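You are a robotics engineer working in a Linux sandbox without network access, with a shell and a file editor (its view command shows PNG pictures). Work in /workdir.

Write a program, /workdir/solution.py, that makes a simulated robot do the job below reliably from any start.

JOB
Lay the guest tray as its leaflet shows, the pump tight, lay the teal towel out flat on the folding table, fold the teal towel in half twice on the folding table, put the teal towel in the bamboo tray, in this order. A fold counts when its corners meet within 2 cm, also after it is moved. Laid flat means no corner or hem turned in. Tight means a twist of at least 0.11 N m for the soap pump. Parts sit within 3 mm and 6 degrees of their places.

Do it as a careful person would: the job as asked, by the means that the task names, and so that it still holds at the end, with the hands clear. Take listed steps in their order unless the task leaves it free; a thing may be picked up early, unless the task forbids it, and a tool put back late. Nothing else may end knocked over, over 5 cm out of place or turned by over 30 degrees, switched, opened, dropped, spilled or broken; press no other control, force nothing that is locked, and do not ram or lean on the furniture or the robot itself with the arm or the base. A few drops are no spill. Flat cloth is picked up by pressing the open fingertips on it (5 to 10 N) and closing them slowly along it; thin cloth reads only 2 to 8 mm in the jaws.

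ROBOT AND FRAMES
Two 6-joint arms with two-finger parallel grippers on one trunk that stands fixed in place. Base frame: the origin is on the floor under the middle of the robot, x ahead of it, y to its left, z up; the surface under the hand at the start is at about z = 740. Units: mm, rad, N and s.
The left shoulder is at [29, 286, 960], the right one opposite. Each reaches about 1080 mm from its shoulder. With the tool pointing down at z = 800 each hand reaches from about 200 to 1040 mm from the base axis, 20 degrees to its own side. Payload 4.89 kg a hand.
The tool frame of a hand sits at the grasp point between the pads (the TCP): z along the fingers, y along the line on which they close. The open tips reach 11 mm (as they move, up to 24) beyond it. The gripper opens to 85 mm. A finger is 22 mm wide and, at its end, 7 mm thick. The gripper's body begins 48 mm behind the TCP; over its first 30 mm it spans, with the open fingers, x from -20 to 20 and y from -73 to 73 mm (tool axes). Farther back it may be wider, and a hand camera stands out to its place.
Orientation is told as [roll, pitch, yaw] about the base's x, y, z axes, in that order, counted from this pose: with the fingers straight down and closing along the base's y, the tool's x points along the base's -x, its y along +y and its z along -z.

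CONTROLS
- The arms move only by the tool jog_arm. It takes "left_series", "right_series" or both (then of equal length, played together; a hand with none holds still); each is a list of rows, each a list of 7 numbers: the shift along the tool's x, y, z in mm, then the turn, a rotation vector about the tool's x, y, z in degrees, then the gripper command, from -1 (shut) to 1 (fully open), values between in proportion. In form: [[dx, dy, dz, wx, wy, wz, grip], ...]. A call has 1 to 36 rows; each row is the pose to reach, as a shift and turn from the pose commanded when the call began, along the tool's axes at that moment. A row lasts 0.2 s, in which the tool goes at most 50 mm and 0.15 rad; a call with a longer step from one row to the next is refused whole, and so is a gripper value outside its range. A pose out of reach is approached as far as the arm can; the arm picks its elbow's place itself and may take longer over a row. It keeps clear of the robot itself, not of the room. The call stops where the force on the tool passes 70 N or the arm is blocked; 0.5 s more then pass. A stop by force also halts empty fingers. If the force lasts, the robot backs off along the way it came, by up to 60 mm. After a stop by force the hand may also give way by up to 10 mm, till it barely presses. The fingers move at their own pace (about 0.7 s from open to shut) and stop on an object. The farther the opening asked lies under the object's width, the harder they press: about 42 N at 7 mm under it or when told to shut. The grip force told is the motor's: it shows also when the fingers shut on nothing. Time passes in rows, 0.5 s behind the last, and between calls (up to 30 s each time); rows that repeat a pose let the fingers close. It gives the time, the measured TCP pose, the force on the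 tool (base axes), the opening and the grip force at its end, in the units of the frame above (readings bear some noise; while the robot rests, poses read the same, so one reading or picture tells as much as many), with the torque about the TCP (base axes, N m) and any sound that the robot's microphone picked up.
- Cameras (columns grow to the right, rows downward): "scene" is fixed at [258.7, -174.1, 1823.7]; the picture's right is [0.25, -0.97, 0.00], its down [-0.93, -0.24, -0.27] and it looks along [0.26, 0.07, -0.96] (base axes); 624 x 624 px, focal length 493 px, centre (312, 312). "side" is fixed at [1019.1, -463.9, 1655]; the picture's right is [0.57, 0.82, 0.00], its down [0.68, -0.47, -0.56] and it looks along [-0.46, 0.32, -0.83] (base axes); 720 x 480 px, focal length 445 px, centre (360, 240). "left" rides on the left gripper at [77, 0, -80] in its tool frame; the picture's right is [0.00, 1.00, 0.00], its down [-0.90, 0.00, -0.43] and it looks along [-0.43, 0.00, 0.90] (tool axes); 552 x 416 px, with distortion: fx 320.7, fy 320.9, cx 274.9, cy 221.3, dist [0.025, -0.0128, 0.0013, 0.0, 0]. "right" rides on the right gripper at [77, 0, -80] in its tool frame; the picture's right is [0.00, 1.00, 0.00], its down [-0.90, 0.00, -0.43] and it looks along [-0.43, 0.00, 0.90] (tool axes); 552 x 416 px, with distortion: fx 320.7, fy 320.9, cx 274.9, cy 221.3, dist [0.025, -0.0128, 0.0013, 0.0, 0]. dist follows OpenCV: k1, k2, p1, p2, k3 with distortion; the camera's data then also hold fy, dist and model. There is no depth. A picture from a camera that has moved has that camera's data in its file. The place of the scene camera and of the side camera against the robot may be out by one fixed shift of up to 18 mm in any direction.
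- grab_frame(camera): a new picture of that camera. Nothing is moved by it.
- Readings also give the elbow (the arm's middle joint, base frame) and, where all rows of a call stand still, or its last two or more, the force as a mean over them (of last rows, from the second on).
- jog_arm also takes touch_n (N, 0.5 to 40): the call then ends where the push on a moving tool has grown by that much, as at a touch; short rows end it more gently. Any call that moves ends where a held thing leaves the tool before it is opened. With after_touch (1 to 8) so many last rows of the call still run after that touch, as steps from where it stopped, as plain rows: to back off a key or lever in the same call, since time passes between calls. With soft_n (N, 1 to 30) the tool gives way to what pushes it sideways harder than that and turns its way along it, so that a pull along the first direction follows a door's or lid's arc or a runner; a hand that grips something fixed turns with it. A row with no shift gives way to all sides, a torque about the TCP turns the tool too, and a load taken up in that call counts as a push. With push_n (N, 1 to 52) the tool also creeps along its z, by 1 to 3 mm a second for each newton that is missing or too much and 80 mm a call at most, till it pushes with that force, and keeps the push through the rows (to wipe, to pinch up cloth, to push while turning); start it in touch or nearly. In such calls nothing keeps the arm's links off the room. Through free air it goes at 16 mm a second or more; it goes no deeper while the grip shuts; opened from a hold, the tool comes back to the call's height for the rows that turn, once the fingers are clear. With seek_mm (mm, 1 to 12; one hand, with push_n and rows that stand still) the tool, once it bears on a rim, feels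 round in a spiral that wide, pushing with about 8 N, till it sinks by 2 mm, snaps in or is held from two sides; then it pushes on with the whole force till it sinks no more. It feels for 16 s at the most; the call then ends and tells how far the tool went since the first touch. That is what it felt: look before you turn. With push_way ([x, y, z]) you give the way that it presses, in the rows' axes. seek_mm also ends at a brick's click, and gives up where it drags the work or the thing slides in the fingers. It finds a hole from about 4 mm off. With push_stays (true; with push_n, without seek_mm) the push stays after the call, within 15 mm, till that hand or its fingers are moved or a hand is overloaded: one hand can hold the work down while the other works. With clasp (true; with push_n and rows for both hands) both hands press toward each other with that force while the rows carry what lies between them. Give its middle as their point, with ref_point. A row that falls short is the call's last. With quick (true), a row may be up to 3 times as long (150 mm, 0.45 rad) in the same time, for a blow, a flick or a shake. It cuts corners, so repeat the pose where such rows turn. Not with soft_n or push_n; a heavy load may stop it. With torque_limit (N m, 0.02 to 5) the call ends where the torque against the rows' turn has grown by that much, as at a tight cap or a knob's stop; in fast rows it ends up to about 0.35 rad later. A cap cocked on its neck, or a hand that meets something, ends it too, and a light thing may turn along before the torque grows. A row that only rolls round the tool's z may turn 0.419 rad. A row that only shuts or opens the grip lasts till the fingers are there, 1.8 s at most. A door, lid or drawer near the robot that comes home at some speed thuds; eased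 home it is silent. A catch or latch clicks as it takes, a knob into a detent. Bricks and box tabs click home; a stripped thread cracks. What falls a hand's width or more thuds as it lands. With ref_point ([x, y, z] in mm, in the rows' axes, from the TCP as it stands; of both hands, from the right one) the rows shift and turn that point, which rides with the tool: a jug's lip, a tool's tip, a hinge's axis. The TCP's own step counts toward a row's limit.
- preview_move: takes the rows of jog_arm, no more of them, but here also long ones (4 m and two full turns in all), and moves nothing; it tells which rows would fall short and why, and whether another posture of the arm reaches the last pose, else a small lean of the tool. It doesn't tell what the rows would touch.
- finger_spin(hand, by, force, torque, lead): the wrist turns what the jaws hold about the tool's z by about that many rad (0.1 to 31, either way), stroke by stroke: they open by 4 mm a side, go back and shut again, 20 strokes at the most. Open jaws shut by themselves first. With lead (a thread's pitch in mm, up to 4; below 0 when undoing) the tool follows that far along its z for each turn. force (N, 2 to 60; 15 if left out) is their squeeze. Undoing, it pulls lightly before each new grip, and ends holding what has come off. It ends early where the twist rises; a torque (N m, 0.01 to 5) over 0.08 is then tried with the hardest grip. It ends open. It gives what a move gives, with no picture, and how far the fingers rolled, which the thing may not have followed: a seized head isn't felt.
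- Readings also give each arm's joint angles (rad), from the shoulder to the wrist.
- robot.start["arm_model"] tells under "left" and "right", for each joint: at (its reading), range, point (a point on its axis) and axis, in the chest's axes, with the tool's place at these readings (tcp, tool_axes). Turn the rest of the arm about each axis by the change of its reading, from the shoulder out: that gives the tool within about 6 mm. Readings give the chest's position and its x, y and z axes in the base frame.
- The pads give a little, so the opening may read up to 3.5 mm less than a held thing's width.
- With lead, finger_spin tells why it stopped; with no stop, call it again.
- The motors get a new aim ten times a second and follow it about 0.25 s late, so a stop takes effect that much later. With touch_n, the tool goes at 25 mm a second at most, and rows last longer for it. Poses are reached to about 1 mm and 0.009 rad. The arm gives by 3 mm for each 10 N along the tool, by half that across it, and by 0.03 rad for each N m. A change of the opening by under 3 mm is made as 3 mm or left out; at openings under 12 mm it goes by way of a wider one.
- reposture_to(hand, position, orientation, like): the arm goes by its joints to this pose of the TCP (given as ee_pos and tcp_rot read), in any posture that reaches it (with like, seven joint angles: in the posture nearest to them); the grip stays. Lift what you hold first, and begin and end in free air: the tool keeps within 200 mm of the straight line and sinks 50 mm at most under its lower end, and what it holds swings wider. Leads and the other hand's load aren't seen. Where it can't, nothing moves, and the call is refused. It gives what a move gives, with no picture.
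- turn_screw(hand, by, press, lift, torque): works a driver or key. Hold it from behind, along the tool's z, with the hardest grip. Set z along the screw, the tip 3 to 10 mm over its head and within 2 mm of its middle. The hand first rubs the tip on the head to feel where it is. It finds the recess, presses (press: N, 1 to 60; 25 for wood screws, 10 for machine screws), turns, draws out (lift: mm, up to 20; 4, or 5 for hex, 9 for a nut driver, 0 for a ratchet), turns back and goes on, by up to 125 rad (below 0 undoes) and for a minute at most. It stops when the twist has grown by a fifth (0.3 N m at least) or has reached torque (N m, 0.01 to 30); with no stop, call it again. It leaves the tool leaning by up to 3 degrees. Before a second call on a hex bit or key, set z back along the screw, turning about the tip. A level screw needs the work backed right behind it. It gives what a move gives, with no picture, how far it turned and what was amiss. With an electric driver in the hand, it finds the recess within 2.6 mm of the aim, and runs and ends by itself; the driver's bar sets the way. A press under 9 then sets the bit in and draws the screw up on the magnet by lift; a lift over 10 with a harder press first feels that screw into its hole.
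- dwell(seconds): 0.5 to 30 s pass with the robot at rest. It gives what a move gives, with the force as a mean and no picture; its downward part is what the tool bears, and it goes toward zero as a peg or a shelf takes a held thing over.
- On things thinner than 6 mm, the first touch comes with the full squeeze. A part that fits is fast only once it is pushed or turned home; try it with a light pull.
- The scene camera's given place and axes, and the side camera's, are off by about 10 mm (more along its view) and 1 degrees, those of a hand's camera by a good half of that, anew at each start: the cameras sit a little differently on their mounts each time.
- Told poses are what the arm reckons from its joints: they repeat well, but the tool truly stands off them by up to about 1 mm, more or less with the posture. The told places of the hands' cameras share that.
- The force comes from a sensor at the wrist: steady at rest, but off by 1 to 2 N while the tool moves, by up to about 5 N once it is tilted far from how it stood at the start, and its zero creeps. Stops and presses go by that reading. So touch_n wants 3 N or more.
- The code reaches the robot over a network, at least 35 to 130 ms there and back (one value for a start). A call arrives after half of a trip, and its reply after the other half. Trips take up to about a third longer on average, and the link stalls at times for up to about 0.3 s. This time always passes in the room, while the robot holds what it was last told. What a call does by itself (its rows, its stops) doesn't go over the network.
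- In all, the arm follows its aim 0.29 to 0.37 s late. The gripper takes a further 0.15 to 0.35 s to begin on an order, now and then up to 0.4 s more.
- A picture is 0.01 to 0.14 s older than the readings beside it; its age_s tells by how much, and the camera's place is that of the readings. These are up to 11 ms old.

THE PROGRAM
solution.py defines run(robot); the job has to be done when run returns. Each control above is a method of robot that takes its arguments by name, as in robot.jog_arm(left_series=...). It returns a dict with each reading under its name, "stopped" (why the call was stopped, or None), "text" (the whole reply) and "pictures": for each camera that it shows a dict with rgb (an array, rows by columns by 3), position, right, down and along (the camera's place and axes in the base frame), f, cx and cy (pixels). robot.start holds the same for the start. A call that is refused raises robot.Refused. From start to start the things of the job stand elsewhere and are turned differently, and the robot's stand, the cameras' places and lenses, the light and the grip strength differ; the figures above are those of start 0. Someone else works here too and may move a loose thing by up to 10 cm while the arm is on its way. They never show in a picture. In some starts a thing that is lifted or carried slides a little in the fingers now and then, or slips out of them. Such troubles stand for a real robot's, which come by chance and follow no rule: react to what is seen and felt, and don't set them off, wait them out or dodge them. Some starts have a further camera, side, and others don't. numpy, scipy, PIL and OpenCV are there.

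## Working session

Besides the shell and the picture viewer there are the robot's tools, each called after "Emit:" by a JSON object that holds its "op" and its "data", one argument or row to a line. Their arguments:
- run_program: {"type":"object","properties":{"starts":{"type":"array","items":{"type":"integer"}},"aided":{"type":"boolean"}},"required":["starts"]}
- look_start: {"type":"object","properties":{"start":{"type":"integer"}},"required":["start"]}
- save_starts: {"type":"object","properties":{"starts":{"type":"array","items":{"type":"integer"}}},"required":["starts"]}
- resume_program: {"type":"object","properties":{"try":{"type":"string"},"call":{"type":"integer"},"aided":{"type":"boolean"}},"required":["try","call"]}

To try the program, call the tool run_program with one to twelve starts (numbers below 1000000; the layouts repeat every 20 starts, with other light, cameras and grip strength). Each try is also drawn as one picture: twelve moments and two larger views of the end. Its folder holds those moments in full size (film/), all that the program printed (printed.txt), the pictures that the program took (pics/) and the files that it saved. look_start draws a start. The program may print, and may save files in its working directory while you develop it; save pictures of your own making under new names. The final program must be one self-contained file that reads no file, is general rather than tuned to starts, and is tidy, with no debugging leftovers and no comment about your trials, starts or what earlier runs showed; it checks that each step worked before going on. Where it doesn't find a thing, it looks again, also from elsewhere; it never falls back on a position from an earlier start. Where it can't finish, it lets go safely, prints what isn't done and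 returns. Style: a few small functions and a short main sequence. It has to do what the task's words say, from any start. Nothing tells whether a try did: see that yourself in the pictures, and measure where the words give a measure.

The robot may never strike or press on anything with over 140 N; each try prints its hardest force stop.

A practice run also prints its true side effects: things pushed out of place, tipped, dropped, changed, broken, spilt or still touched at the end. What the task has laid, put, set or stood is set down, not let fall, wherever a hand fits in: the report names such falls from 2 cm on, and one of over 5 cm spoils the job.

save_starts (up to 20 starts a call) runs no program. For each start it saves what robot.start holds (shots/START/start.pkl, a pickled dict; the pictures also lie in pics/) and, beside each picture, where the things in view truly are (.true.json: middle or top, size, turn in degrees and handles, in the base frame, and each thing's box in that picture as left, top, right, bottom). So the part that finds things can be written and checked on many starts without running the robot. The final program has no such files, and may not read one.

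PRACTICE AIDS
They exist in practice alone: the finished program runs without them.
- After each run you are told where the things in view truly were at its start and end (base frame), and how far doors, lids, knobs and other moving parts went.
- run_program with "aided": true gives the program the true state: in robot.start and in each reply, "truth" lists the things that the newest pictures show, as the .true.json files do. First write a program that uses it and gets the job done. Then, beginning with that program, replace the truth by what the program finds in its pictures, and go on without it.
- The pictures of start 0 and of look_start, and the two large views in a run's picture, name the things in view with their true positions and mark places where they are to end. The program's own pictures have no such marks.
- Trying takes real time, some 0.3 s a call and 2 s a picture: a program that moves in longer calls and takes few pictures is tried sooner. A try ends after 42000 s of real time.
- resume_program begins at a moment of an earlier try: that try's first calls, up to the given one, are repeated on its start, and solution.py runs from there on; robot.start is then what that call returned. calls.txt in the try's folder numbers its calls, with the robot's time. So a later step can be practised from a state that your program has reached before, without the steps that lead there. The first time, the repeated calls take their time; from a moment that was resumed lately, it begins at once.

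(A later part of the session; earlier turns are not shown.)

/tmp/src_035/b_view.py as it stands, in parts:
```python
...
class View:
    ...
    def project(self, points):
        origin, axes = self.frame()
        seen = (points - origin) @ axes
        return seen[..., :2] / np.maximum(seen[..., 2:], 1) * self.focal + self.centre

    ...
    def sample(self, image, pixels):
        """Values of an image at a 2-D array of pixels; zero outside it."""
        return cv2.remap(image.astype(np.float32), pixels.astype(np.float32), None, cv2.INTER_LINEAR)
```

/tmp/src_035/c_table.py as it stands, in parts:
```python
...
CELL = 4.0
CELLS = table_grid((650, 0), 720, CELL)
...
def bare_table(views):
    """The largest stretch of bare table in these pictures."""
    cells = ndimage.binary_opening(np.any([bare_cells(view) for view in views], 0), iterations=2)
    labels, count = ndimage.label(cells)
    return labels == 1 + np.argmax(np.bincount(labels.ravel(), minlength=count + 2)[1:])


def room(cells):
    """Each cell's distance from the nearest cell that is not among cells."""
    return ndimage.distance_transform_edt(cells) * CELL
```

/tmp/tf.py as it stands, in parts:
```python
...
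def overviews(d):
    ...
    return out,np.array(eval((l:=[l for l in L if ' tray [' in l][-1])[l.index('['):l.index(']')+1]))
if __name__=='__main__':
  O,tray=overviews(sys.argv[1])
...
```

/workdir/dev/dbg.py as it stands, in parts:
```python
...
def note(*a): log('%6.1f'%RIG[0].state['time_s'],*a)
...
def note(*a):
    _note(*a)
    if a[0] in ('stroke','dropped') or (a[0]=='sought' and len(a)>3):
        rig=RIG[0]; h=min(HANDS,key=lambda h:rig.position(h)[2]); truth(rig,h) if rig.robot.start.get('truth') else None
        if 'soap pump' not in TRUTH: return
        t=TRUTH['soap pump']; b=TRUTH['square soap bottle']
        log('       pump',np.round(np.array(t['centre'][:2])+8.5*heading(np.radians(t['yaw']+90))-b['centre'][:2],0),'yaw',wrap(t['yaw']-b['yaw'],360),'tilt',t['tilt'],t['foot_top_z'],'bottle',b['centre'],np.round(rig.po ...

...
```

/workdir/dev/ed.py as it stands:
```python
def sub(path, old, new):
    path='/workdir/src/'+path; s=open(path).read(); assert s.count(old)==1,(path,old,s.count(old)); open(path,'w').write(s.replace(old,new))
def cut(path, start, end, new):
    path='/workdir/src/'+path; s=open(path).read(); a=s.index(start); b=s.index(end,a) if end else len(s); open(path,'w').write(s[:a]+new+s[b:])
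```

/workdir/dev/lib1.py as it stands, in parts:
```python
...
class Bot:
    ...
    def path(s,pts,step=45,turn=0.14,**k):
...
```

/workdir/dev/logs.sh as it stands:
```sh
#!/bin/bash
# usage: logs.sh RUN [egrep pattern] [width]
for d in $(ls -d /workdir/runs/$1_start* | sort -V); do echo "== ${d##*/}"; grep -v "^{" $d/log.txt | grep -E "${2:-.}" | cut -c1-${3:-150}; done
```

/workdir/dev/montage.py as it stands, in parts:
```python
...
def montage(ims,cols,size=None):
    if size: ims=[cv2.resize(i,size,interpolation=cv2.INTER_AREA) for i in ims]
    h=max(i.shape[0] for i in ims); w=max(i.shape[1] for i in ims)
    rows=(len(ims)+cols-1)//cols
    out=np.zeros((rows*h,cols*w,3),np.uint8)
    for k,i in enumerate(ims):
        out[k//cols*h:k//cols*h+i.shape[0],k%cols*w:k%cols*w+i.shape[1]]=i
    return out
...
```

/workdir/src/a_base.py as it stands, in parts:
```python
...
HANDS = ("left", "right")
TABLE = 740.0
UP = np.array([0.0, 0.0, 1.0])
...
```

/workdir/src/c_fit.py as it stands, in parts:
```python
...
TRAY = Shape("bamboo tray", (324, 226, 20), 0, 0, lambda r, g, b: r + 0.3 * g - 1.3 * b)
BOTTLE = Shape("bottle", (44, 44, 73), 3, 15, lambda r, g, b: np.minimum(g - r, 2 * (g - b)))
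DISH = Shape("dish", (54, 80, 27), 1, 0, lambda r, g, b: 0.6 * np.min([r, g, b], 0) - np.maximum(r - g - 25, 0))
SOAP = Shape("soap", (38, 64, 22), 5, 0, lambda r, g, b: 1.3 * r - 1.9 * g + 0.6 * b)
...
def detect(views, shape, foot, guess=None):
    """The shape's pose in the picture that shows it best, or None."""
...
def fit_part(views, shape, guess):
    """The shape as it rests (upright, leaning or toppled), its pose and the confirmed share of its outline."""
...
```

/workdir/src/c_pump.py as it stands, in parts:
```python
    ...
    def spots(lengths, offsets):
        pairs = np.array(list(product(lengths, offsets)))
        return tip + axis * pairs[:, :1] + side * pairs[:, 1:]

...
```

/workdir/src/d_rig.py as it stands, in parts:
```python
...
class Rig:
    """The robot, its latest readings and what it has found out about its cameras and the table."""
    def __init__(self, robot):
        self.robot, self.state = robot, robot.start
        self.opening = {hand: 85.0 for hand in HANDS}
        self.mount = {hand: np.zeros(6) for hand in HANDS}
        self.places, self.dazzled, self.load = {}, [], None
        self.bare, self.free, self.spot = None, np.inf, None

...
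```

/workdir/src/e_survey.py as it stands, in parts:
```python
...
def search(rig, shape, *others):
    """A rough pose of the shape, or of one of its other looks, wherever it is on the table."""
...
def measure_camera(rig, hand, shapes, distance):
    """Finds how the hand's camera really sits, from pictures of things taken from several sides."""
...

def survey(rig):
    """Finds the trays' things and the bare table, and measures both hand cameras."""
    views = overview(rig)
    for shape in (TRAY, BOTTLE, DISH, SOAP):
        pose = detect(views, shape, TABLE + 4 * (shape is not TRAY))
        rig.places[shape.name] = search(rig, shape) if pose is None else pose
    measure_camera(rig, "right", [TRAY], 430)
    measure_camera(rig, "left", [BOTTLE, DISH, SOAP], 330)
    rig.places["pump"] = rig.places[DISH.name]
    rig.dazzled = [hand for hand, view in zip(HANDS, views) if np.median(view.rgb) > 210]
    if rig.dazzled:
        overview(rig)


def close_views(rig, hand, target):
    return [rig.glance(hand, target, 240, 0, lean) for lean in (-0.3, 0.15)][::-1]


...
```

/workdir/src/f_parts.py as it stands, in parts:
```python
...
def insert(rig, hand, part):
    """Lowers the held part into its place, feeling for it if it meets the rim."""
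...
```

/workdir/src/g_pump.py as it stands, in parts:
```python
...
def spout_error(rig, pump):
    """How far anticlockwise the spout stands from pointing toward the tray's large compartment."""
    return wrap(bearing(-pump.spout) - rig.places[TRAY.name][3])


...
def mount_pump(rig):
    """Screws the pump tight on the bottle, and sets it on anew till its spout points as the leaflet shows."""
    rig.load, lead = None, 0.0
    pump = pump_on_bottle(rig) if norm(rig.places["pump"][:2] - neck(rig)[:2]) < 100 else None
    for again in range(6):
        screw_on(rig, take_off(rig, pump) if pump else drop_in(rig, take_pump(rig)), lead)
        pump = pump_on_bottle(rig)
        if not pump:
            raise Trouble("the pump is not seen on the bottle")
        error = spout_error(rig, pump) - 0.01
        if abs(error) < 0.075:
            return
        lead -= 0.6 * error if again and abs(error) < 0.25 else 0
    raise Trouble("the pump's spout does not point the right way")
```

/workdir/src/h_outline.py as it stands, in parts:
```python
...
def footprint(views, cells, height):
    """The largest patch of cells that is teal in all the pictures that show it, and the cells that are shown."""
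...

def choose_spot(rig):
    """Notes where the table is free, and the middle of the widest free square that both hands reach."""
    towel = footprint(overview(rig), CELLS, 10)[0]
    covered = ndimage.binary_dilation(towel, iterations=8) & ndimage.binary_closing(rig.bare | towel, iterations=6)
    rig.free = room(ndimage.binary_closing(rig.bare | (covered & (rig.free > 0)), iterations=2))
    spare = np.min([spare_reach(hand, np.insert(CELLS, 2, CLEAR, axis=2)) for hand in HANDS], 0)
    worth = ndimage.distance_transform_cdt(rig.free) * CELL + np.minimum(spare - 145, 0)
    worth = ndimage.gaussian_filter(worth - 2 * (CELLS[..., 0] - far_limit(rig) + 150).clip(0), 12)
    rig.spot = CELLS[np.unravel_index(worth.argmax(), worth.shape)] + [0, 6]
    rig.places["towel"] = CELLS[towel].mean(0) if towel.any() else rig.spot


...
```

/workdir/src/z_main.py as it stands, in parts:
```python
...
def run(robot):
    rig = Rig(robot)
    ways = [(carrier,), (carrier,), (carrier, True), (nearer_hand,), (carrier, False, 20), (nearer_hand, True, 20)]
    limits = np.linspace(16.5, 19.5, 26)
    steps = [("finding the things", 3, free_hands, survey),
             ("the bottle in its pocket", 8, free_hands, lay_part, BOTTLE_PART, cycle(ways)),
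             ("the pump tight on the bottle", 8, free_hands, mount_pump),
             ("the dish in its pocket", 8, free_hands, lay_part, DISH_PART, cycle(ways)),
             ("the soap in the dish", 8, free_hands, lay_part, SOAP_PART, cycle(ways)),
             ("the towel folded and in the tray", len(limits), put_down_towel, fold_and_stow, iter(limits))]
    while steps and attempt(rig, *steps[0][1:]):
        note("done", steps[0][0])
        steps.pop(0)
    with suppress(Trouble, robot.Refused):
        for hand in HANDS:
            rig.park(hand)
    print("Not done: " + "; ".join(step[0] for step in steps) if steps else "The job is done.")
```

View /workdir/view/a.png

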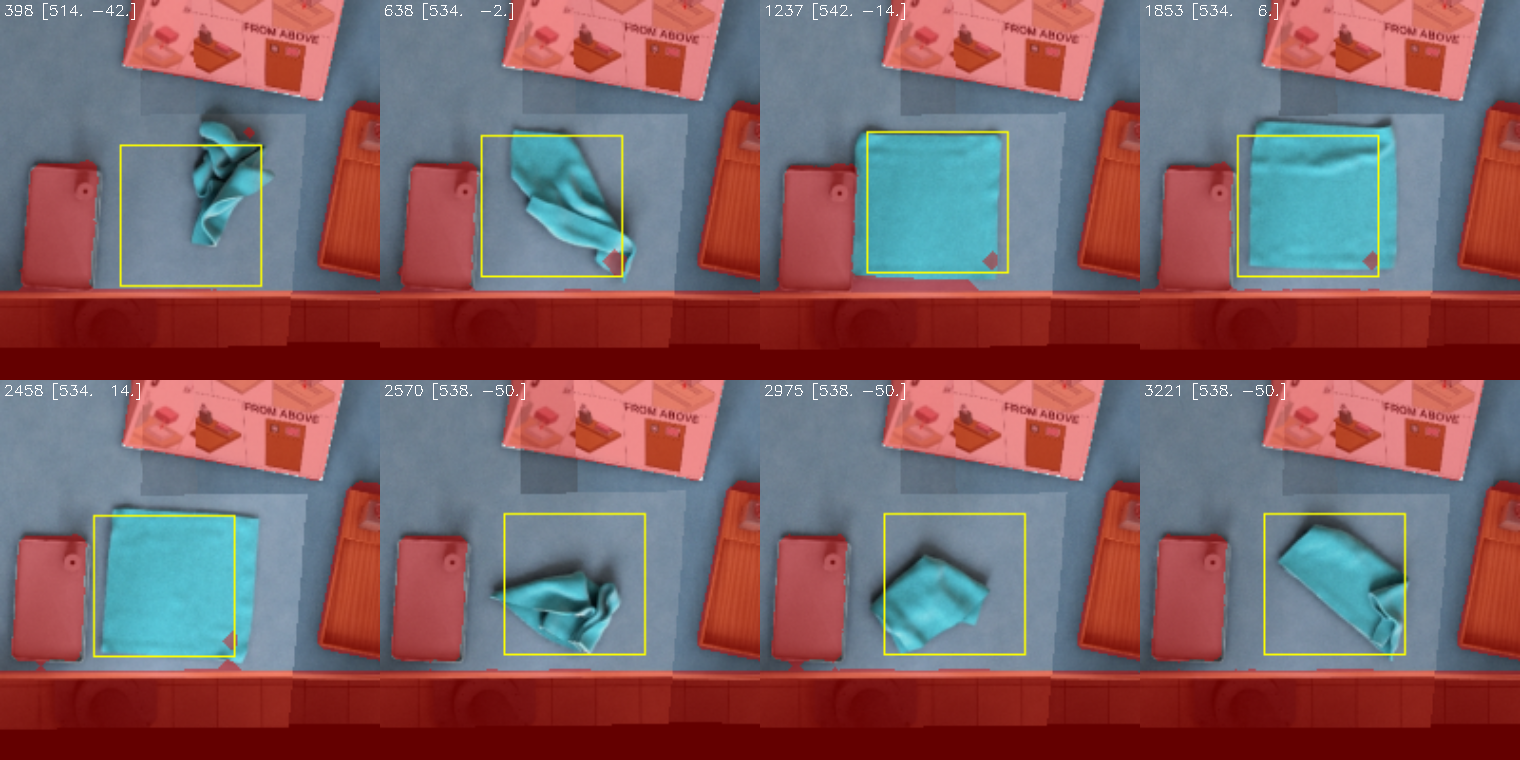

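```bash
cd /workdir/dev; cat > /tmp/p3.py <<'E'
from ed import *
cut('h_outline.py','def choose_spot(rig):','    spare = np.min(','''def free_cells(rig, towel):
    """The table that is bare or under the towel; lone specks are bits of the towel or its shadow."""
    likely = ndimage.binary_closing(rig.bare | towel, iterations=6) if rig.free is None else rig.free > 0
    free = ndimage.binary_closing(rig.bare | (likely & ndimage.binary_dilation(towel, iterations=8)), iterations=2)
    things = ndimage.label(~free)[0]
    return free | (np.bincount(things.ravel())[things] * CELL ** 2 < 4000)


def choose_spot(rig):
    """Notes where the table is free, and the middle of the widest free square that both hands reach."""
    towel = footprint(overview(rig), CELLS, 10)[0]
    rig.free = room(free_cells(rig, towel))
''')
sub('d_rig.py','self.bare, self.free, self.spot = None, np.inf, None','self.bare = self.free = self.spot = None')
E
PYTHONPATH=. python3 /tmp/p3.py; cd ..; grep -n "rig.free" src/*.py; cat > /tmp/tf2.py <<'E'
import sys; sys.path.insert(0,'/tmp'); sys.argv=sys.argv[:]
src=open('/tmp/tf.py').read().split("if __name__")[0]; exec(src)
class R: pass
ims=[]
for d in sys.argv[1:]:
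  O,tray=overviews(d)
  rig=R(); rig.free=None; rig.places={TRAY.name:tray}; spots=[]
  for n,(t,vs) in enumerate(O):
    def overview(rig): rig.bare=bare_table(vs); return vs
    choose_spot(rig); spots.append('%d,%d'%tuple(rig.spot))
    top=np.zeros(CELLS.shape[:2]+(3,),np.float32)
    for v in vs[::-1]:
        px=v.project(np.insert(CELLS,2,TABLE,axis=2)); m=v.sample(v.clear,px)>0.99; top[m]=v.sample(v.rgb,px)[m]
    top[rig.free==0]=0.55*top[rig.free==0]+[100,0,0]
    im=np.uint8(top[...,::-1]).copy(); s=((rig.spot-CELLS[0,0])/CELL).astype(int)
    cv2.rectangle(im,(s[1]-37,s[0]-37),(s[1]+37,s[0]+37),(0,255,255),1)
    im=im[70:240,80:290][::-1,::-1].copy(); cv2.putText(im,'%s %d'%(d.split('start')[1],t),(3,15),0,0.45,(255,255,255),1)
    if n<8: ims.append(im)
  print(d,spots)
cv2.imwrite('view/a.png',montage(ims,7))
E
python3 /tmp/tf2.py runs/044_start{0,14,1001,6,9,1013,1003,1015,1011,1002,1005} runs/043_start{193,197,172}
```

```text
src/h_outline.py:76:    likely = ndimage.binary_closing(rig.bare | towel, iterations=6) if rig.free is None else rig.free > 0
src/h_outline.py:85:    rig.free = room(free_cells(rig, towel))
src/h_outline.py:87:    worth = ndimage.distance_transform_cdt(rig.free) * CELL + np.minimum(spare - 145, 0)
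src/h_outline.py:95:    return ndimage.map_coordinates(rig.free, ((points - CELLS[0, 0]) / CELL).T, order=1).min()
src/j_towel.py:126:    rig.free = np.maximum(rig.free, room(in_compartment(CELLS, tray)))
runs/044_start0 ['534,-66', '534,-66', '534,-66', '538,-58', '538,-50', '538,-50', '538,-50', '538,-50']
runs/044_start14 ['550,30', '550,30', '550,30', '550,30', '550,30']
runs/044_start1001 ['618,70']
runs/044_start6 ['430,78']
runs/044_start9 ['482,58']
runs/044_start1013 ['614,-6']
runs/044_start1003 ['542,-94']
runs/044_start1015 ['542,66']
runs/044_start1011 ['474,-70']
runs/044_start1002 ['526,78']
runs/044_start1005 ['486,-50']
runs/043_start193 ['618,-6', '618,-6', '618,-6', '618,-6', '618,-6', '618,-6', '618,-2', '618,-6', '618,-6']
runs/043_start197 ['498,10', '498,10', '498,10', '498,10', '498,10', '498,10', '498,10', '498,10', '498,10', '498,10', '498,10', '498,10', '498,10']
runs/043_start172 ['578,74', '578,74', '578,74', '578,74']
```

View /workdir/view/a.png

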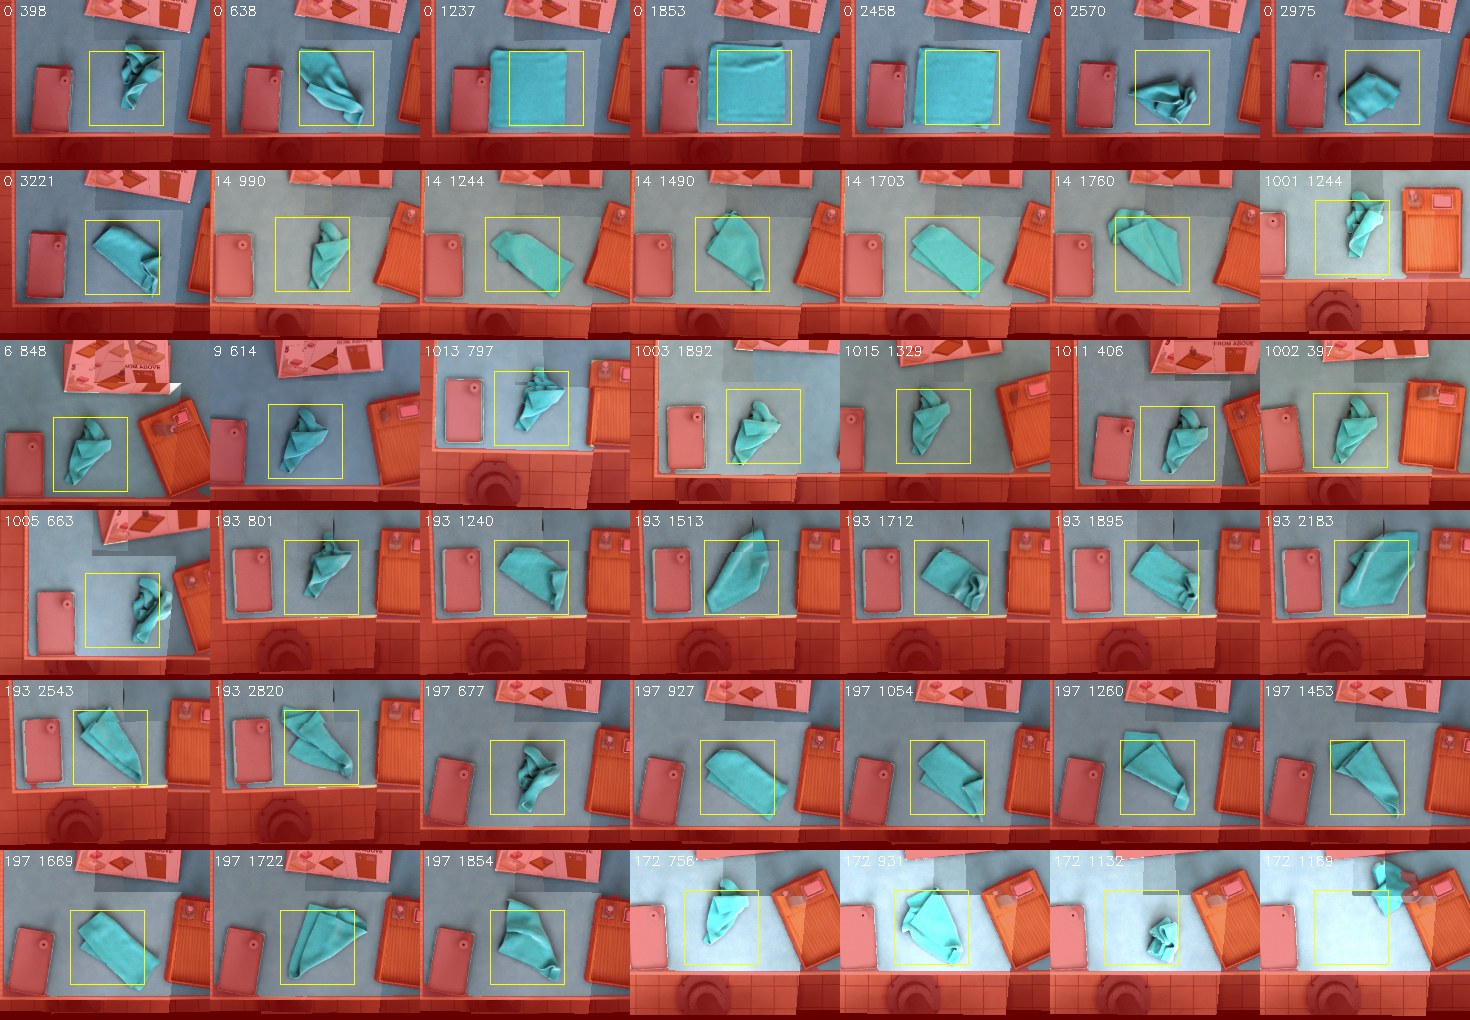

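```bash
cd /workdir; grep -E "flat\?|trouble|TRUE|seen fold|calib" runs/044_start4/log.txt | cut -c1-110 | head -100
```

```text
  46.3 calibration right 1.0 [-1.52, -1.04, 3.08, -0.3, -5.61, -0.47] 1
  65.0 calibration left 0.45 [0.0, -0.1, 0.13, 166.84, 0.6, 0.38] 1
  65.0 trouble survey Trouble("the left camera's pictures do not agree") 
 117.4 calibration right 1.0 [-1.42, -1.27, 2.87, -0.63, -8.51, 9.0] 1
 136.2 calibration left 0.53 [-4.14, -2.04, -12.09, 17.57, 5.57, -6.33] 2
 780.4 flat? 2 [206.71, 116.28, 249.65, 36.76] 0.19 35.48 -0.27 67.24 117.66
 824.3 flat? 2 [296.98, 22.62, 358.3, 274.02] 0.5 88.7 0.11 20.6 38.52
 864.9 flat? 4 [296.46, 292.06, 280.41, 233.7] 0.86 20.36 -0.02 30.95 50.82
 910.9 flat? 4 [285.07, 299.33, 287.74, 291.98] 1.0 5.79 0.04 19.8 20.61
 945.5 seen fold1 open 0.52 top 761.0 sides [285.0, 299.0, 288.0, 292.0] [[389, -111, 743], [400, -107, 761], 
 945.5 TRUE fold1 11.7
 978.5 trouble fold_and_stow Trouble("the towel's corners do not meet") 
1003.6 flat? 2 [145.51, 260.58, 90.22, 253.56] 0.41 23.82 -0.73 34.08 40.24
1050.2 flat? 3 [128.54, 304.53, 292.69, 250.43] 0.63 56.94 0.43 0.0 0.0
1094.5 flat? 3 [287.81, 296.23, 295.67, 280.91] 1.0 0.8 0.03 13.1 38.93
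1112.2 trouble fold_and_stow Trouble('stopped in row 3 (right hand): the held thing left the tool; the command
1158.0 flat? 2 [120.28, 261.19, 105.21, 348.51] 0.52 64.33 -0.63 25.22 53.05
1208.6 flat? 2 [16.47, 323.21, 101.45, 375.74] 0.35 49.13 0.78 44.5 44.91
1244.5 flat? 4 [293.06, 292.57, 291.91, 303.94] 1.01 9.31 -0.0 26.56 9.61
1282.7 seen fold1 open 0.5 top 759.0 sides [293.0, 293.0, 292.0, 304.0] [[381, -121, 743], [378, 188, 744], [3
1282.7 TRUE fold1 17.03
1310.3 seen fold2 open 0.28 top 776.0 sides [293.0, 293.0, 292.0, 304.0] [[378, 170, 761], [376, 163, 743], [3
1310.3 TRUE fold2 21.54
1344.3 trouble fold_and_stow Trouble("the towel's corners do not meet") 
1370.6 flat? 4 [152.59, 71.13, 146.53, 119.68] 0.19 25.54 -0.64 15.74 34.72
1410.6 flat? 3 [157.77, 146.57, 133.05, 102.21] 0.21 40.45 0.38 11.35 118.22
1451.2 flat? 1 [144.19, 187.24, 55.13, 253.22] 0.29 15.74 -0.62 40.45 41.82
1504.3 flat? 2 [401.64, 68.94, 375.91, 27.8] 0.49 41.64 -0.73 29.42 69.09
1541.9 flat? 3 [272.88, 283.46, 296.42, 302.13] 0.99 23.58 0.04 15.52 3.12
1585.6 flat? 4 [295.72, 301.46, 295.74, 294.23] 1.01 5.58 -0.0 26.35 21.33
1621.1 seen fold1 open 0.5 top 759.0 sides [296.0, 301.0, 296.0, 294.0] [[389, 193, 743], [391, -108, 749], [3
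1621.1 TRUE fold1 9.22
1654.4 trouble fold_and_stow Trouble("the towel's corners do not meet") 
1679.3 flat? 2 [130.76, 288.56, 106.4, 309.88] 0.47 5.24 -0.71 1.51 0.0
1719.3 flat? 2 [128.11, 236.27, 222.36, 148.79] 0.46 80.85 -0.1 62.4 57.36
1761.5 flat? 2 [154.23, 306.55, 267.6, 288.44] 0.73 50.31 0.4 14.53 2.46
1797.1 flat? 1 [118.94, 249.45, 235.74, 219.62] 0.51 9.8 0.3 44.26 52.4
1838.6 flat? 3 [302.09, 172.78, 128.91, 217.53] 0.41 32.67 -0.65 42.29 110.97
1874.9 flat? 2 [288.69, 110.64, 256.52, 143.33] 0.47 2.24 0.36 40.78 57.41
1918.2 flat? 2 [129.51, 378.95, 206.32, 197.83] 0.5 40.49 0.76 35.14 30.83
1963.3 flat? 4 [231.89, 289.98, 208.35, 247.48] 0.73 11.25 0.01 11.1 29.95
1999.2 flat? 4 [257.88, 302.55, 291.47, 297.28] 0.98 22.71 0.11 0.0 0.0
2047.2 flat? 4 [287.11, 297.72, 298.35, 283.8] 1.0 5.26 0.0 20.43 20.38
2081.8 seen fold1 open 0.52 top 761.0 sides [287.0, 298.0, 298.0, 284.0] [[390, -97, 758], [396, -103, 743], [
2081.8 TRUE fold1 12.08
2115.0 trouble fold_and_stow Trouble("the towel's corners do not meet") 
2141.4 flat? 4 [127.74, 245.97, 164.6, 214.17] 0.43 19.94 -0.71 39.79 44.78
2187.3 flat? 3 [122.87, 268.28, 66.09, 329.28] 0.45 31.8 -0.0 17.13 8.32
2225.5 flat? 4 [275.21, 305.45, 290.77, 256.23] 0.94 34.56 -0.02 25.45 25.93
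2274.8 flat? 4 [293.19, 303.93, 297.17, 297.08] 1.02 2.93 -0.07 29.22 10.26
2308.8 seen fold1 open 0.52 top 755.0 sides [293.0, 304.0, 297.0, 297.0] [[408, 189, 746], [387, -113, 747], [
2308.8 TRUE fold1 7.81
2341.1 trouble fold_and_stow Trouble("the towel's corners do not meet") 
2368.4 flat? 4 [142.08, 226.49, 112.08, 249.71] 0.36 14.67 -0.73 42.5 49.3
2410.4 flat? 3 [147.27, 289.46, 116.19, 297.94] 0.46 7.97 0.01 9.5 0.0
2449.4 flat? 4 [298.84, 303.32, 285.57, 295.31] 1.0 0.7 0.04 6.08 33.18
2484.6 seen fold1 open 0.52 top 756.0 sides [299.0, 303.0, 286.0, 295.0] [[390, -102, 744], [370, 204, 743], [
2484.6 TRUE fold1 13.0
2516.8 trouble fold_and_stow Trouble("the towel's corners do not meet") 
2542.3 flat? 3 [297.48, 70.39, 305.06, 131.22] 0.41 1.4 0.73 0.45 18.14
2585.2 flat? 1 [248.5, 24.62, 230.2, 193.9] 0.37 19.58 0.57 23.38 44.51
2620.0 flat? 3 [265.37, 257.62, 242.03, 283.65] 0.79 22.59 0.0 24.49 30.33
2662.3 flat? 4 [285.0, 287.35, 297.69, 292.66] 1.0 1.57 0.1 0.06 0.0
2710.8 flat? 4 [289.01, 299.66, 295.84, 291.93] 1.01 1.01 -0.04 21.64 22.76
2746.2 seen fold1 open 0.52 top 761.0 sides [289.0, 300.0, 296.0, 292.0] [[390, -96, 743], [395, -92, 757], [4
2746.2 TRUE fold1 10.44
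2774.0 seen fold2 open 0.29 top 770.0 sides [289.0, 300.0, 296.0, 292.0] [[392, 192, 761], [397, 205, 754], [4
2774.0 TRUE fold2 21.59
2807.6 trouble fold_and_stow Trouble("the towel's corners do not meet") 
2834.7 flat? 2 [269.02, 88.6, 332.4, 56.76] 0.41 15.34 0.51 60.81 87.59
2871.0 flat? 3 [279.8, 324.54, 130.34, 296.29] 0.7 94.08 -0.41 0.9 54.03
2909.2 flat? 3 [276.15, 112.48, 231.2, 299.27] 0.53 42.61 -0.0 30.24 38.27
2947.2 flat? 3 [223.92, 314.64, 22.45, 298.51] 0.51 26.24 0.37 38.21 37.0
2987.2 flat? 1 [194.1, 285.4, 127.67, 285.42] 0.58 5.65 0.18 15.77 33.9
3024.3 flat? 2 [110.65, 208.55, 154.63, 304.61] 0.41 31.46 -0.61 45.84 41.57
3068.2 flat? 4 [160.67, 235.14, 268.08, 326.85] 0.63 45.38 0.02 10.93 0.0
3110.2 flat? 4 [294.85, 294.18, 285.51, 299.4] 1.01 4.01 -0.01 12.93 33.29
3148.2 seen fold1 open 0.53 top 760.0 sides [295.0, 294.0, 286.0, 299.0] [[375, -86, 753], [380, -100, 743], [
3148.2 TRUE fold1 14.87
3180.5 trouble fold_and_stow Trouble("the towel's corners do not meet") 
3208.0 flat? 3 [138.78, 242.29, 116.16, 274.67] 0.43 8.06 -0.68 33.15 45.85
3254.9 flat? 2 [152.34, 265.32, 259.91, 210.49] 0.52 47.96 0.46 9.0 0.0
3298.7 flat? 2 [130.04, 308.1, 197.0, 151.88] 0.36 40.0 0.01 15.87 35.43
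3342.7 flat? 4 [284.32, 291.21, 286.68, 285.97] 0.98 1.96 0.02 14.7 34.4
3380.9 seen fold1 open 0.51 top 760.0 sides [284.0, 291.0, 287.0, 286.0] [[368, 197, 743], [372, 200, 755], [3
3380.9 TRUE fold1 10.0
3408.9 seen fold2 open 0.27 top 781.0 sides [284.0, 291.0, 287.0, 286.0] [[370, 181, 743], [373, 185, 753], [3
3408.9 TRUE fold2 12.21
3460.1 TRUE tray 12.37
```

```bash
cd /workdir/dev; cat > /tmp/p4.py <<'E'
from ed import *
cut('e_survey.py','def survey(rig):','def close_views','''def survey(rig):
    """Finds the trays' things and the bare table, and measures both hand cameras."""
    rig.dazzled = []
    views = overview(rig)
    dazzled = [hand for hand, view in zip(HANDS, views) if np.median(view.rgb) > 210]
    for shape in (TRAY, BOTTLE, DISH, SOAP):
        pose = detect(views, shape, TABLE + 4 * (shape is not TRAY))
        rig.places[shape.name] = search(rig, shape) if pose is None else pose
    measure_camera(rig, "left", *(([TRAY], 430) if "left" in dazzled else ([BOTTLE, DISH, SOAP], 330)))
    measure_camera(rig, "right", [TRAY], 430)
    rig.places["pump"], rig.dazzled = rig.places[DISH.name], dazzled
    if dazzled:
        overview(rig)


''')
sub('g_pump.py','''spout_error(rig, pump) - 0.01
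        if abs(error) < 0.075:''','''spout_error(rig, pump) - 0.005
        if abs(error) < 0.06:''')
sub('g_pump.py','lead -= 0.6 * error','lead -= 0.45 * error')
sub('z_main.py','("finding the things", 3,','("finding the things", 5,')
E
PYTHONPATH=. python3 /tmp/p4.py; cat > e12.py <<'E'
def run(robot):
    rig = Rig(robot)
    survey(rig); note('dazzled',rig.dazzled,{k:np.round(v,2).tolist() for k,v in rig.places.items()})
    d=rig.dazzled; rig.dazzled=[]
    for k in range(2):
        try: measure_camera(rig,'left',[TRAY],430); note('tray by left',rig.places[TRAY.name])
        except Exception as e: note('trouble',repr(e))
    for shape in (BOTTLE,DISH):
        g=rig.places[shape.name]
        note('left sees',shape.name,*fit_part(close_views(rig,'left',g[:3]+UP*shape.size[2]),shape,g)[1:])
E
cd ..; dev/build.sh dev/e12.py
```

```text
(no output)
```

Emit:
{"op": "run_program", "data": {
  "starts": [4,1001,1003,6],
  "aided": true
}}

```text
start 4: the program ran to its end; ended at 137 s after 77 calls; force stops 0; side effects: none; picture: runs/045_start4/film.png
truly, at the start (base frame, mm): bamboo tray middle [552.0, -265.0, 750.0], turned -95.0 degrees; square soap bottle middle [580.0, 321.0, 788.0], turned -94.0 degrees; soap dish middle [493.0, 292.0, 757.0], turned -94.0 degrees; guest soap middle [416.0, 297.0, 755.0], turned -94.0 degrees; soap pump middle [390.0, 370.0, 764.0], turned -37.0 degrees; teal towel middle [578.0, 13.0, 764.0], its own corners [[597.0, 23.0, 743.0], [695.0, 42.0, 754.0], [600.0, -65.0, 788.0], [443.0, 81.0, 743.0]], 23% lying open; folding table top [740.0, -280.0, 740.0], turned -90.0 degrees; bamboo tray top [506.0, -261.0, 745.0], turned -95.0 degrees; soap things tray middle [498.0, 291.0, 773.0],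 turned -94.0 degrees; guest tray leaflet middle [872.0, -69.0, 873.0], turned -84.0 degrees
truly, at the end (base frame, mm): bamboo tray middle [552.0, -265.0, 750.0], turned -95.0 degrees; square soap bottle middle [580.0, 321.0, 788.0], turned -94.0 degrees; soap dish middle [493.0, 292.0, 757.0], turned -94.0 degrees; guest soap middle [416.0, 297.0, 755.0], turned -94.0 degrees; soap pump middle [390.0, 370.0, 764.0], turned -37.0 degrees; teal towel middle [578.0, 13.0, 764.0], its own corners [[597.0, 23.0, 743.0], [695.0, 42.0, 754.0], [600.0, -65.0, 788.0], [443.0, 81.0, 743.0]], 23% lying open; folding table top [740.0, -280.0, 740.0], turned -90.0 degrees; bamboo tray top [506.0, -261.0, 745.0], turned -95.0 degrees; soap things tray middle [498.0, 291.0, 773.0], turned -94.0 degrees

start 1001: the program ran to its end; ended at 94 s after 57 calls; force stops 0; side effects: none; picture: runs/045_start1001/film.png
truly, at the start (base frame, mm): bamboo tray middle [641.0, -248.0, 750.0], turned -90.0 degrees; square soap bottle middle [674.0, 443.0, 788.0], turned -90.0 degrees; soap dish middle [589.0, 408.0, 757.0], turned -90.0 degrees; guest soap middle [512.0, 407.0, 755.0], turned -90.0 degrees; soap pump middle [465.0, 342.0, 769.0], turned 43.0 degrees; teal towel middle [681.0, 30.0, 764.0], its own corners [[700.0, 43.0, 743.0], [793.0, 69.0, 751.0], [671.0, -39.0, 763.0], [541.0, 83.0, 743.0]], 23% lying open; folding table top [840.0, -180.0, 740.0], turned -90.0 degrees; bamboo tray top [595.0, -248.0, 745.0], turned -90.0 degrees; soap things tray middle [594.0, 408.0, 773.0], turned -90.0 degrees
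truly, at the end (base frame, mm): bamboo tray middle [641.0, -248.0, 750.0], turned -90.0 degrees; square soap bottle middle [674.0, 443.0, 788.0], turned -90.0 degrees; soap dish middle [589.0, 408.0, 757.0], turned -90.0 degrees; guest soap middle [512.0, 407.0, 755.0], turned -90.0 degrees; soap pump middle [465.0, 342.0, 769.0], turned 43.0 degrees; teal towel middle [681.0, 30.0, 764.0], its own corners [[700.0, 43.0, 743.0], [793.0, 69.0, 751.0], [671.0, -39.0, 763.0], [541.0, 83.0, 743.0]], 23% lying open; folding table top [840.0, -180.0, 740.0], turned -90.0 degrees; bamboo tray top [595.0, -248.0, 745.0], turned -90.0 degrees; soap things tray middle [594.0, 408.0, 773.0], turned -90.0 degrees

start 1003: the program ran to its end; ended at 93 s after 57 calls; force stops 0; side effects: none; picture: runs/045_start1003/film.png
truly, at the start (base frame, mm): bamboo tray middle [552.0, -538.0, 750.0], turned -103.0 degrees; square soap bottle middle [579.0, 249.0, 788.0], turned -88.0 degrees; soap dish middle [495.0, 212.0, 757.0], turned -88.0 degrees; guest soap middle [418.0, 209.0, 755.0], turned -88.0 degrees; soap pump middle [561.0, 100.0, 751.0], turned -106.0 degrees; teal towel middle [532.0, -57.0, 761.0], its own corners [[549.0, -54.0, 743.0], [646.0, -55.0, 751.0], [513.0, -11.0, 774.0], [406.0, 32.0, 743.0]], 25% lying open; folding table top [740.0, -380.0, 740.0], turned -90.0 degrees; bamboo tray top [507.0, -527.0, 745.0], turned -103.0 degrees; soap things tray middle [500.0, 212.0, 773.0], turned -88.0 degrees; guest tray leaflet middle [938.0, -193.0, 873.0], turned -93.0 degrees
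truly, at the end (base frame, mm): bamboo tray middle [552.0, -538.0, 750.0], turned -103.0 degrees; square soap bottle middle [579.0, 249.0, 788.0], turned -88.0 degrees; soap dish middle [495.0, 212.0, 757.0], turned -88.0 degrees; guest soap middle [418.0, 209.0, 755.0], turned -88.0 degrees; soap pump middle [561.0, 100.0, 751.0], turned -106.0 degrees; teal towel middle [532.0, -57.0, 761.0], its own corners [[549.0, -54.0, 743.0], [646.0, -55.0, 751.0], [513.0, -11.0, 774.0], [406.0, 32.0, 743.0]], 25% lying open; folding table top [740.0, -380.0, 740.0], turned -90.0 degrees; bamboo tray top [507.0, -527.0, 745.0], turned -103.0 degrees; soap things tray middle [500.0, 212.0, 773.0], turned -88.0 degrees

start 6: the program ran to its end; ended at 90 s after 57 calls; force stops 0; side effects: none; picture: runs/045_start6/film.png
truly, at the start (base frame, mm): bamboo tray middle [458.0, -281.0, 750.0], turned -67.0 degrees; square soap bottle middle [471.0, 373.0, 788.0], turned -90.0 degrees; soap dish middle [386.0, 338.0, 757.0], turned -90.0 degrees; guest soap middle [309.0, 337.0, 755.0], turned -90.0 degrees; soap pump middle [463.0, 303.0, 801.0], turned -90.0 degrees; teal towel middle [455.0, 84.0, 761.0], its own corners [[472.0, 89.0, 743.0], [575.0, 89.0, 754.0], [423.0, 119.0, 780.0], [326.0, 177.0, 743.0]], 24% lying open; folding table top [640.0, -230.0, 740.0], turned -90.0 degrees; bamboo tray top [416.0, -299.0, 745.0], turned -67.0 degrees; guest tray leaflet middle [772.0, -28.0, 873.0], turned -91.0 degrees; soap things tray middle [391.0, 338.0, 773.0], turned -90.0 degrees
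truly, at the end (base frame, mm): bamboo tray middle [458.0, -281.0, 750.0], turned -67.0 degrees; square soap bottle middle [471.0, 373.0, 788.0], turned -90.0 degrees; soap dish middle [386.0, 338.0, 757.0], turned -90.0 degrees; guest soap middle [309.0, 337.0, 755.0], turned -90.0 degrees; soap pump middle [463.0, 303.0, 801.0], turned -90.0 degrees; teal towel middle [455.0, 84.0, 761.0], its own corners [[472.0, 89.0, 743.0], [575.0, 89.0, 754.0], [423.0, 119.0, 780.0], [326.0, 177.0, 743.0]], 24% lying open; folding table top [640.0, -230.0, 740.0], turned -90.0 degrees; bamboo tray top [416.0, -299.0, 745.0], turned -67.0 degrees; soap things tray middle [391.0, 338.0, 773.0], turned -90.0 degrees
```

```bash
cd /workdir; dev/logs.sh 045 . 330
```

```text
== 045_start4
  49.8 calibration left 0.97 [-4.87, -2.57, -15.81, 10.47, 8.08, -10.76] 1
  69.4 calibration right 1.0 [-1.77, -0.99, 2.99, -0.02, -5.62, 2.52] 1
  85.7 dazzled ['left'] {'bamboo tray': [551.38, -265.85, 740.0, -0.08], 'bottle': [594.88, 318.66, 742.0, 1.59], 'dish': [491.3, 314.59, 742.0, -0.08], 'soap': [518.86, 285.76, 744.0, -0.07], 'pump': [491.3, 314.59, 742.0, -0.08]}
 107.4 calibration left 0.77 [-4.6, -4.59, -23.88, 3.38, 5.42, -4.48] 1
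 107.4 tray by left [554.58, -263.12, 740.0, -0.09]
 125.1 calibration left 0.78 [-7.04, -2.5, -23.94, 7.0, 20.72, -44.84] 1
 125.1 tray by left [554.47, -263.12, 740.0, -0.04]
 131.7 left sees bottle [581.44, 270.01, 732.43, -0.01] 0.29
 136.5 left sees dish [492.25, 322.8, 746.87, -0.03] 0.38
== 045_start6
  22.2 calibration left 0.8 [-1.77, 5.03, -8.21, 5.63, 1.7, -16.88] 3
  41.1 calibration right 1.0 [-2.32, 3.06, 2.16, 2.3, 11.05, -21.52] 1
  41.1 dazzled [] {'bamboo tray': [457.07, -281.36, 740.0, 0.41], 'bottle': [471.63, 373.74, 744.0, -1.55], 'dish': [386.68, 337.28, 744.0, 0.02], 'soap': [309.65, 336.04, 744.0, 0.02], 'pump': [386.68, 337.28, 744.0, 0.02]}
  61.4 calibration left 1.0 [-1.21, 5.18, -8.31, 5.43, -4.38, -2.45] 1
  61.4 tray by left [458.75, -281.35, 740.0, 0.4]
  78.9 calibration left 1.0 [-1.04, 5.3, -8.49, 6.0, -5.48, -0.01] 1
  78.9 tray by left [458.64, -281.27, 740.0, 0.4]
  85.5 left sees bottle [471.58, 372.63, 744.05, -1.58] 0.85
  90.0 left sees dish [386.69, 337.38, 744.34, -0.0] 1.0
== 045_start1001
  24.4 calibration left 0.72 [1.69, 2.66, -0.51, -8.31, 11.03, -9.48] 3
  45.0 calibration right 1.0 [-0.15, 2.57, -1.08, 6.12, 7.52, -8.19] 1
  45.0 dazzled [] {'bamboo tray': [641.76, -248.09, 740.0, 0.0], 'bottle': [673.28, 443.93, 744.0, 0.06], 'dish': [588.47, 407.66, 744.0, 0.01], 'soap': [511.67, 407.03, 744.0, 0.01], 'pump': [588.47, 407.66, 744.0, 0.01]}
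  65.0 calibration left 1.0 [1.81, 2.67, -0.54, -8.47, 8.53, -0.87] 1
  65.0 tray by left [639.57, -248.6, 740.0, -0.01]
  82.4 calibration left 1.0 [1.09, 1.72, -0.89, -10.86, 10.1, -0.83] 1
  82.4 tray by left [639.67, -248.56, 740.0, -0.01]
  89.0 left sees bottle [672.95, 442.55, 744.16, 0.01] 0.87
  93.7 left sees dish [587.69, 407.19, 744.65, 0.0] 1.0
== 045_start1003
  23.7 calibration left 0.76 [0.55, -0.26, 5.2, -13.64, 6.16, -12.86] 3
  43.5 calibration right 1.0 [2.37, -3.23, -1.13, -6.05, 6.46, 3.44] 1
  43.5 dazzled [] {'bamboo tray': [552.49, -537.91, 740.0, -0.22], 'bottle': [578.61, 251.34, 744.0, 0.07], 'dish': [494.99, 212.54, 744.0, 0.04], 'soap': [417.64, 208.97, 744.0, 0.04], 'pump': [494.99, 212.54, 744.0, 0.04]}
  64.4 calibration left 0.96 [0.71, -0.86, 3.92, -15.13, 2.21, 0.27] 1
  64.4 tray by left [552.11, -536.32, 740.0, -0.23]
  81.8 calibration left 0.96 [1.34, 0.09, 3.97, -13.12, 1.04, -0.27] 1
  81.8 tray by left [551.94, -536.26, 740.0, -0.23]
  88.5 left sees bottle [578.72, 250.2, 744.73, 0.03] 0.86
  93.3 left sees dish [494.61, 212.77, 744.75, 0.03] 1.0
```

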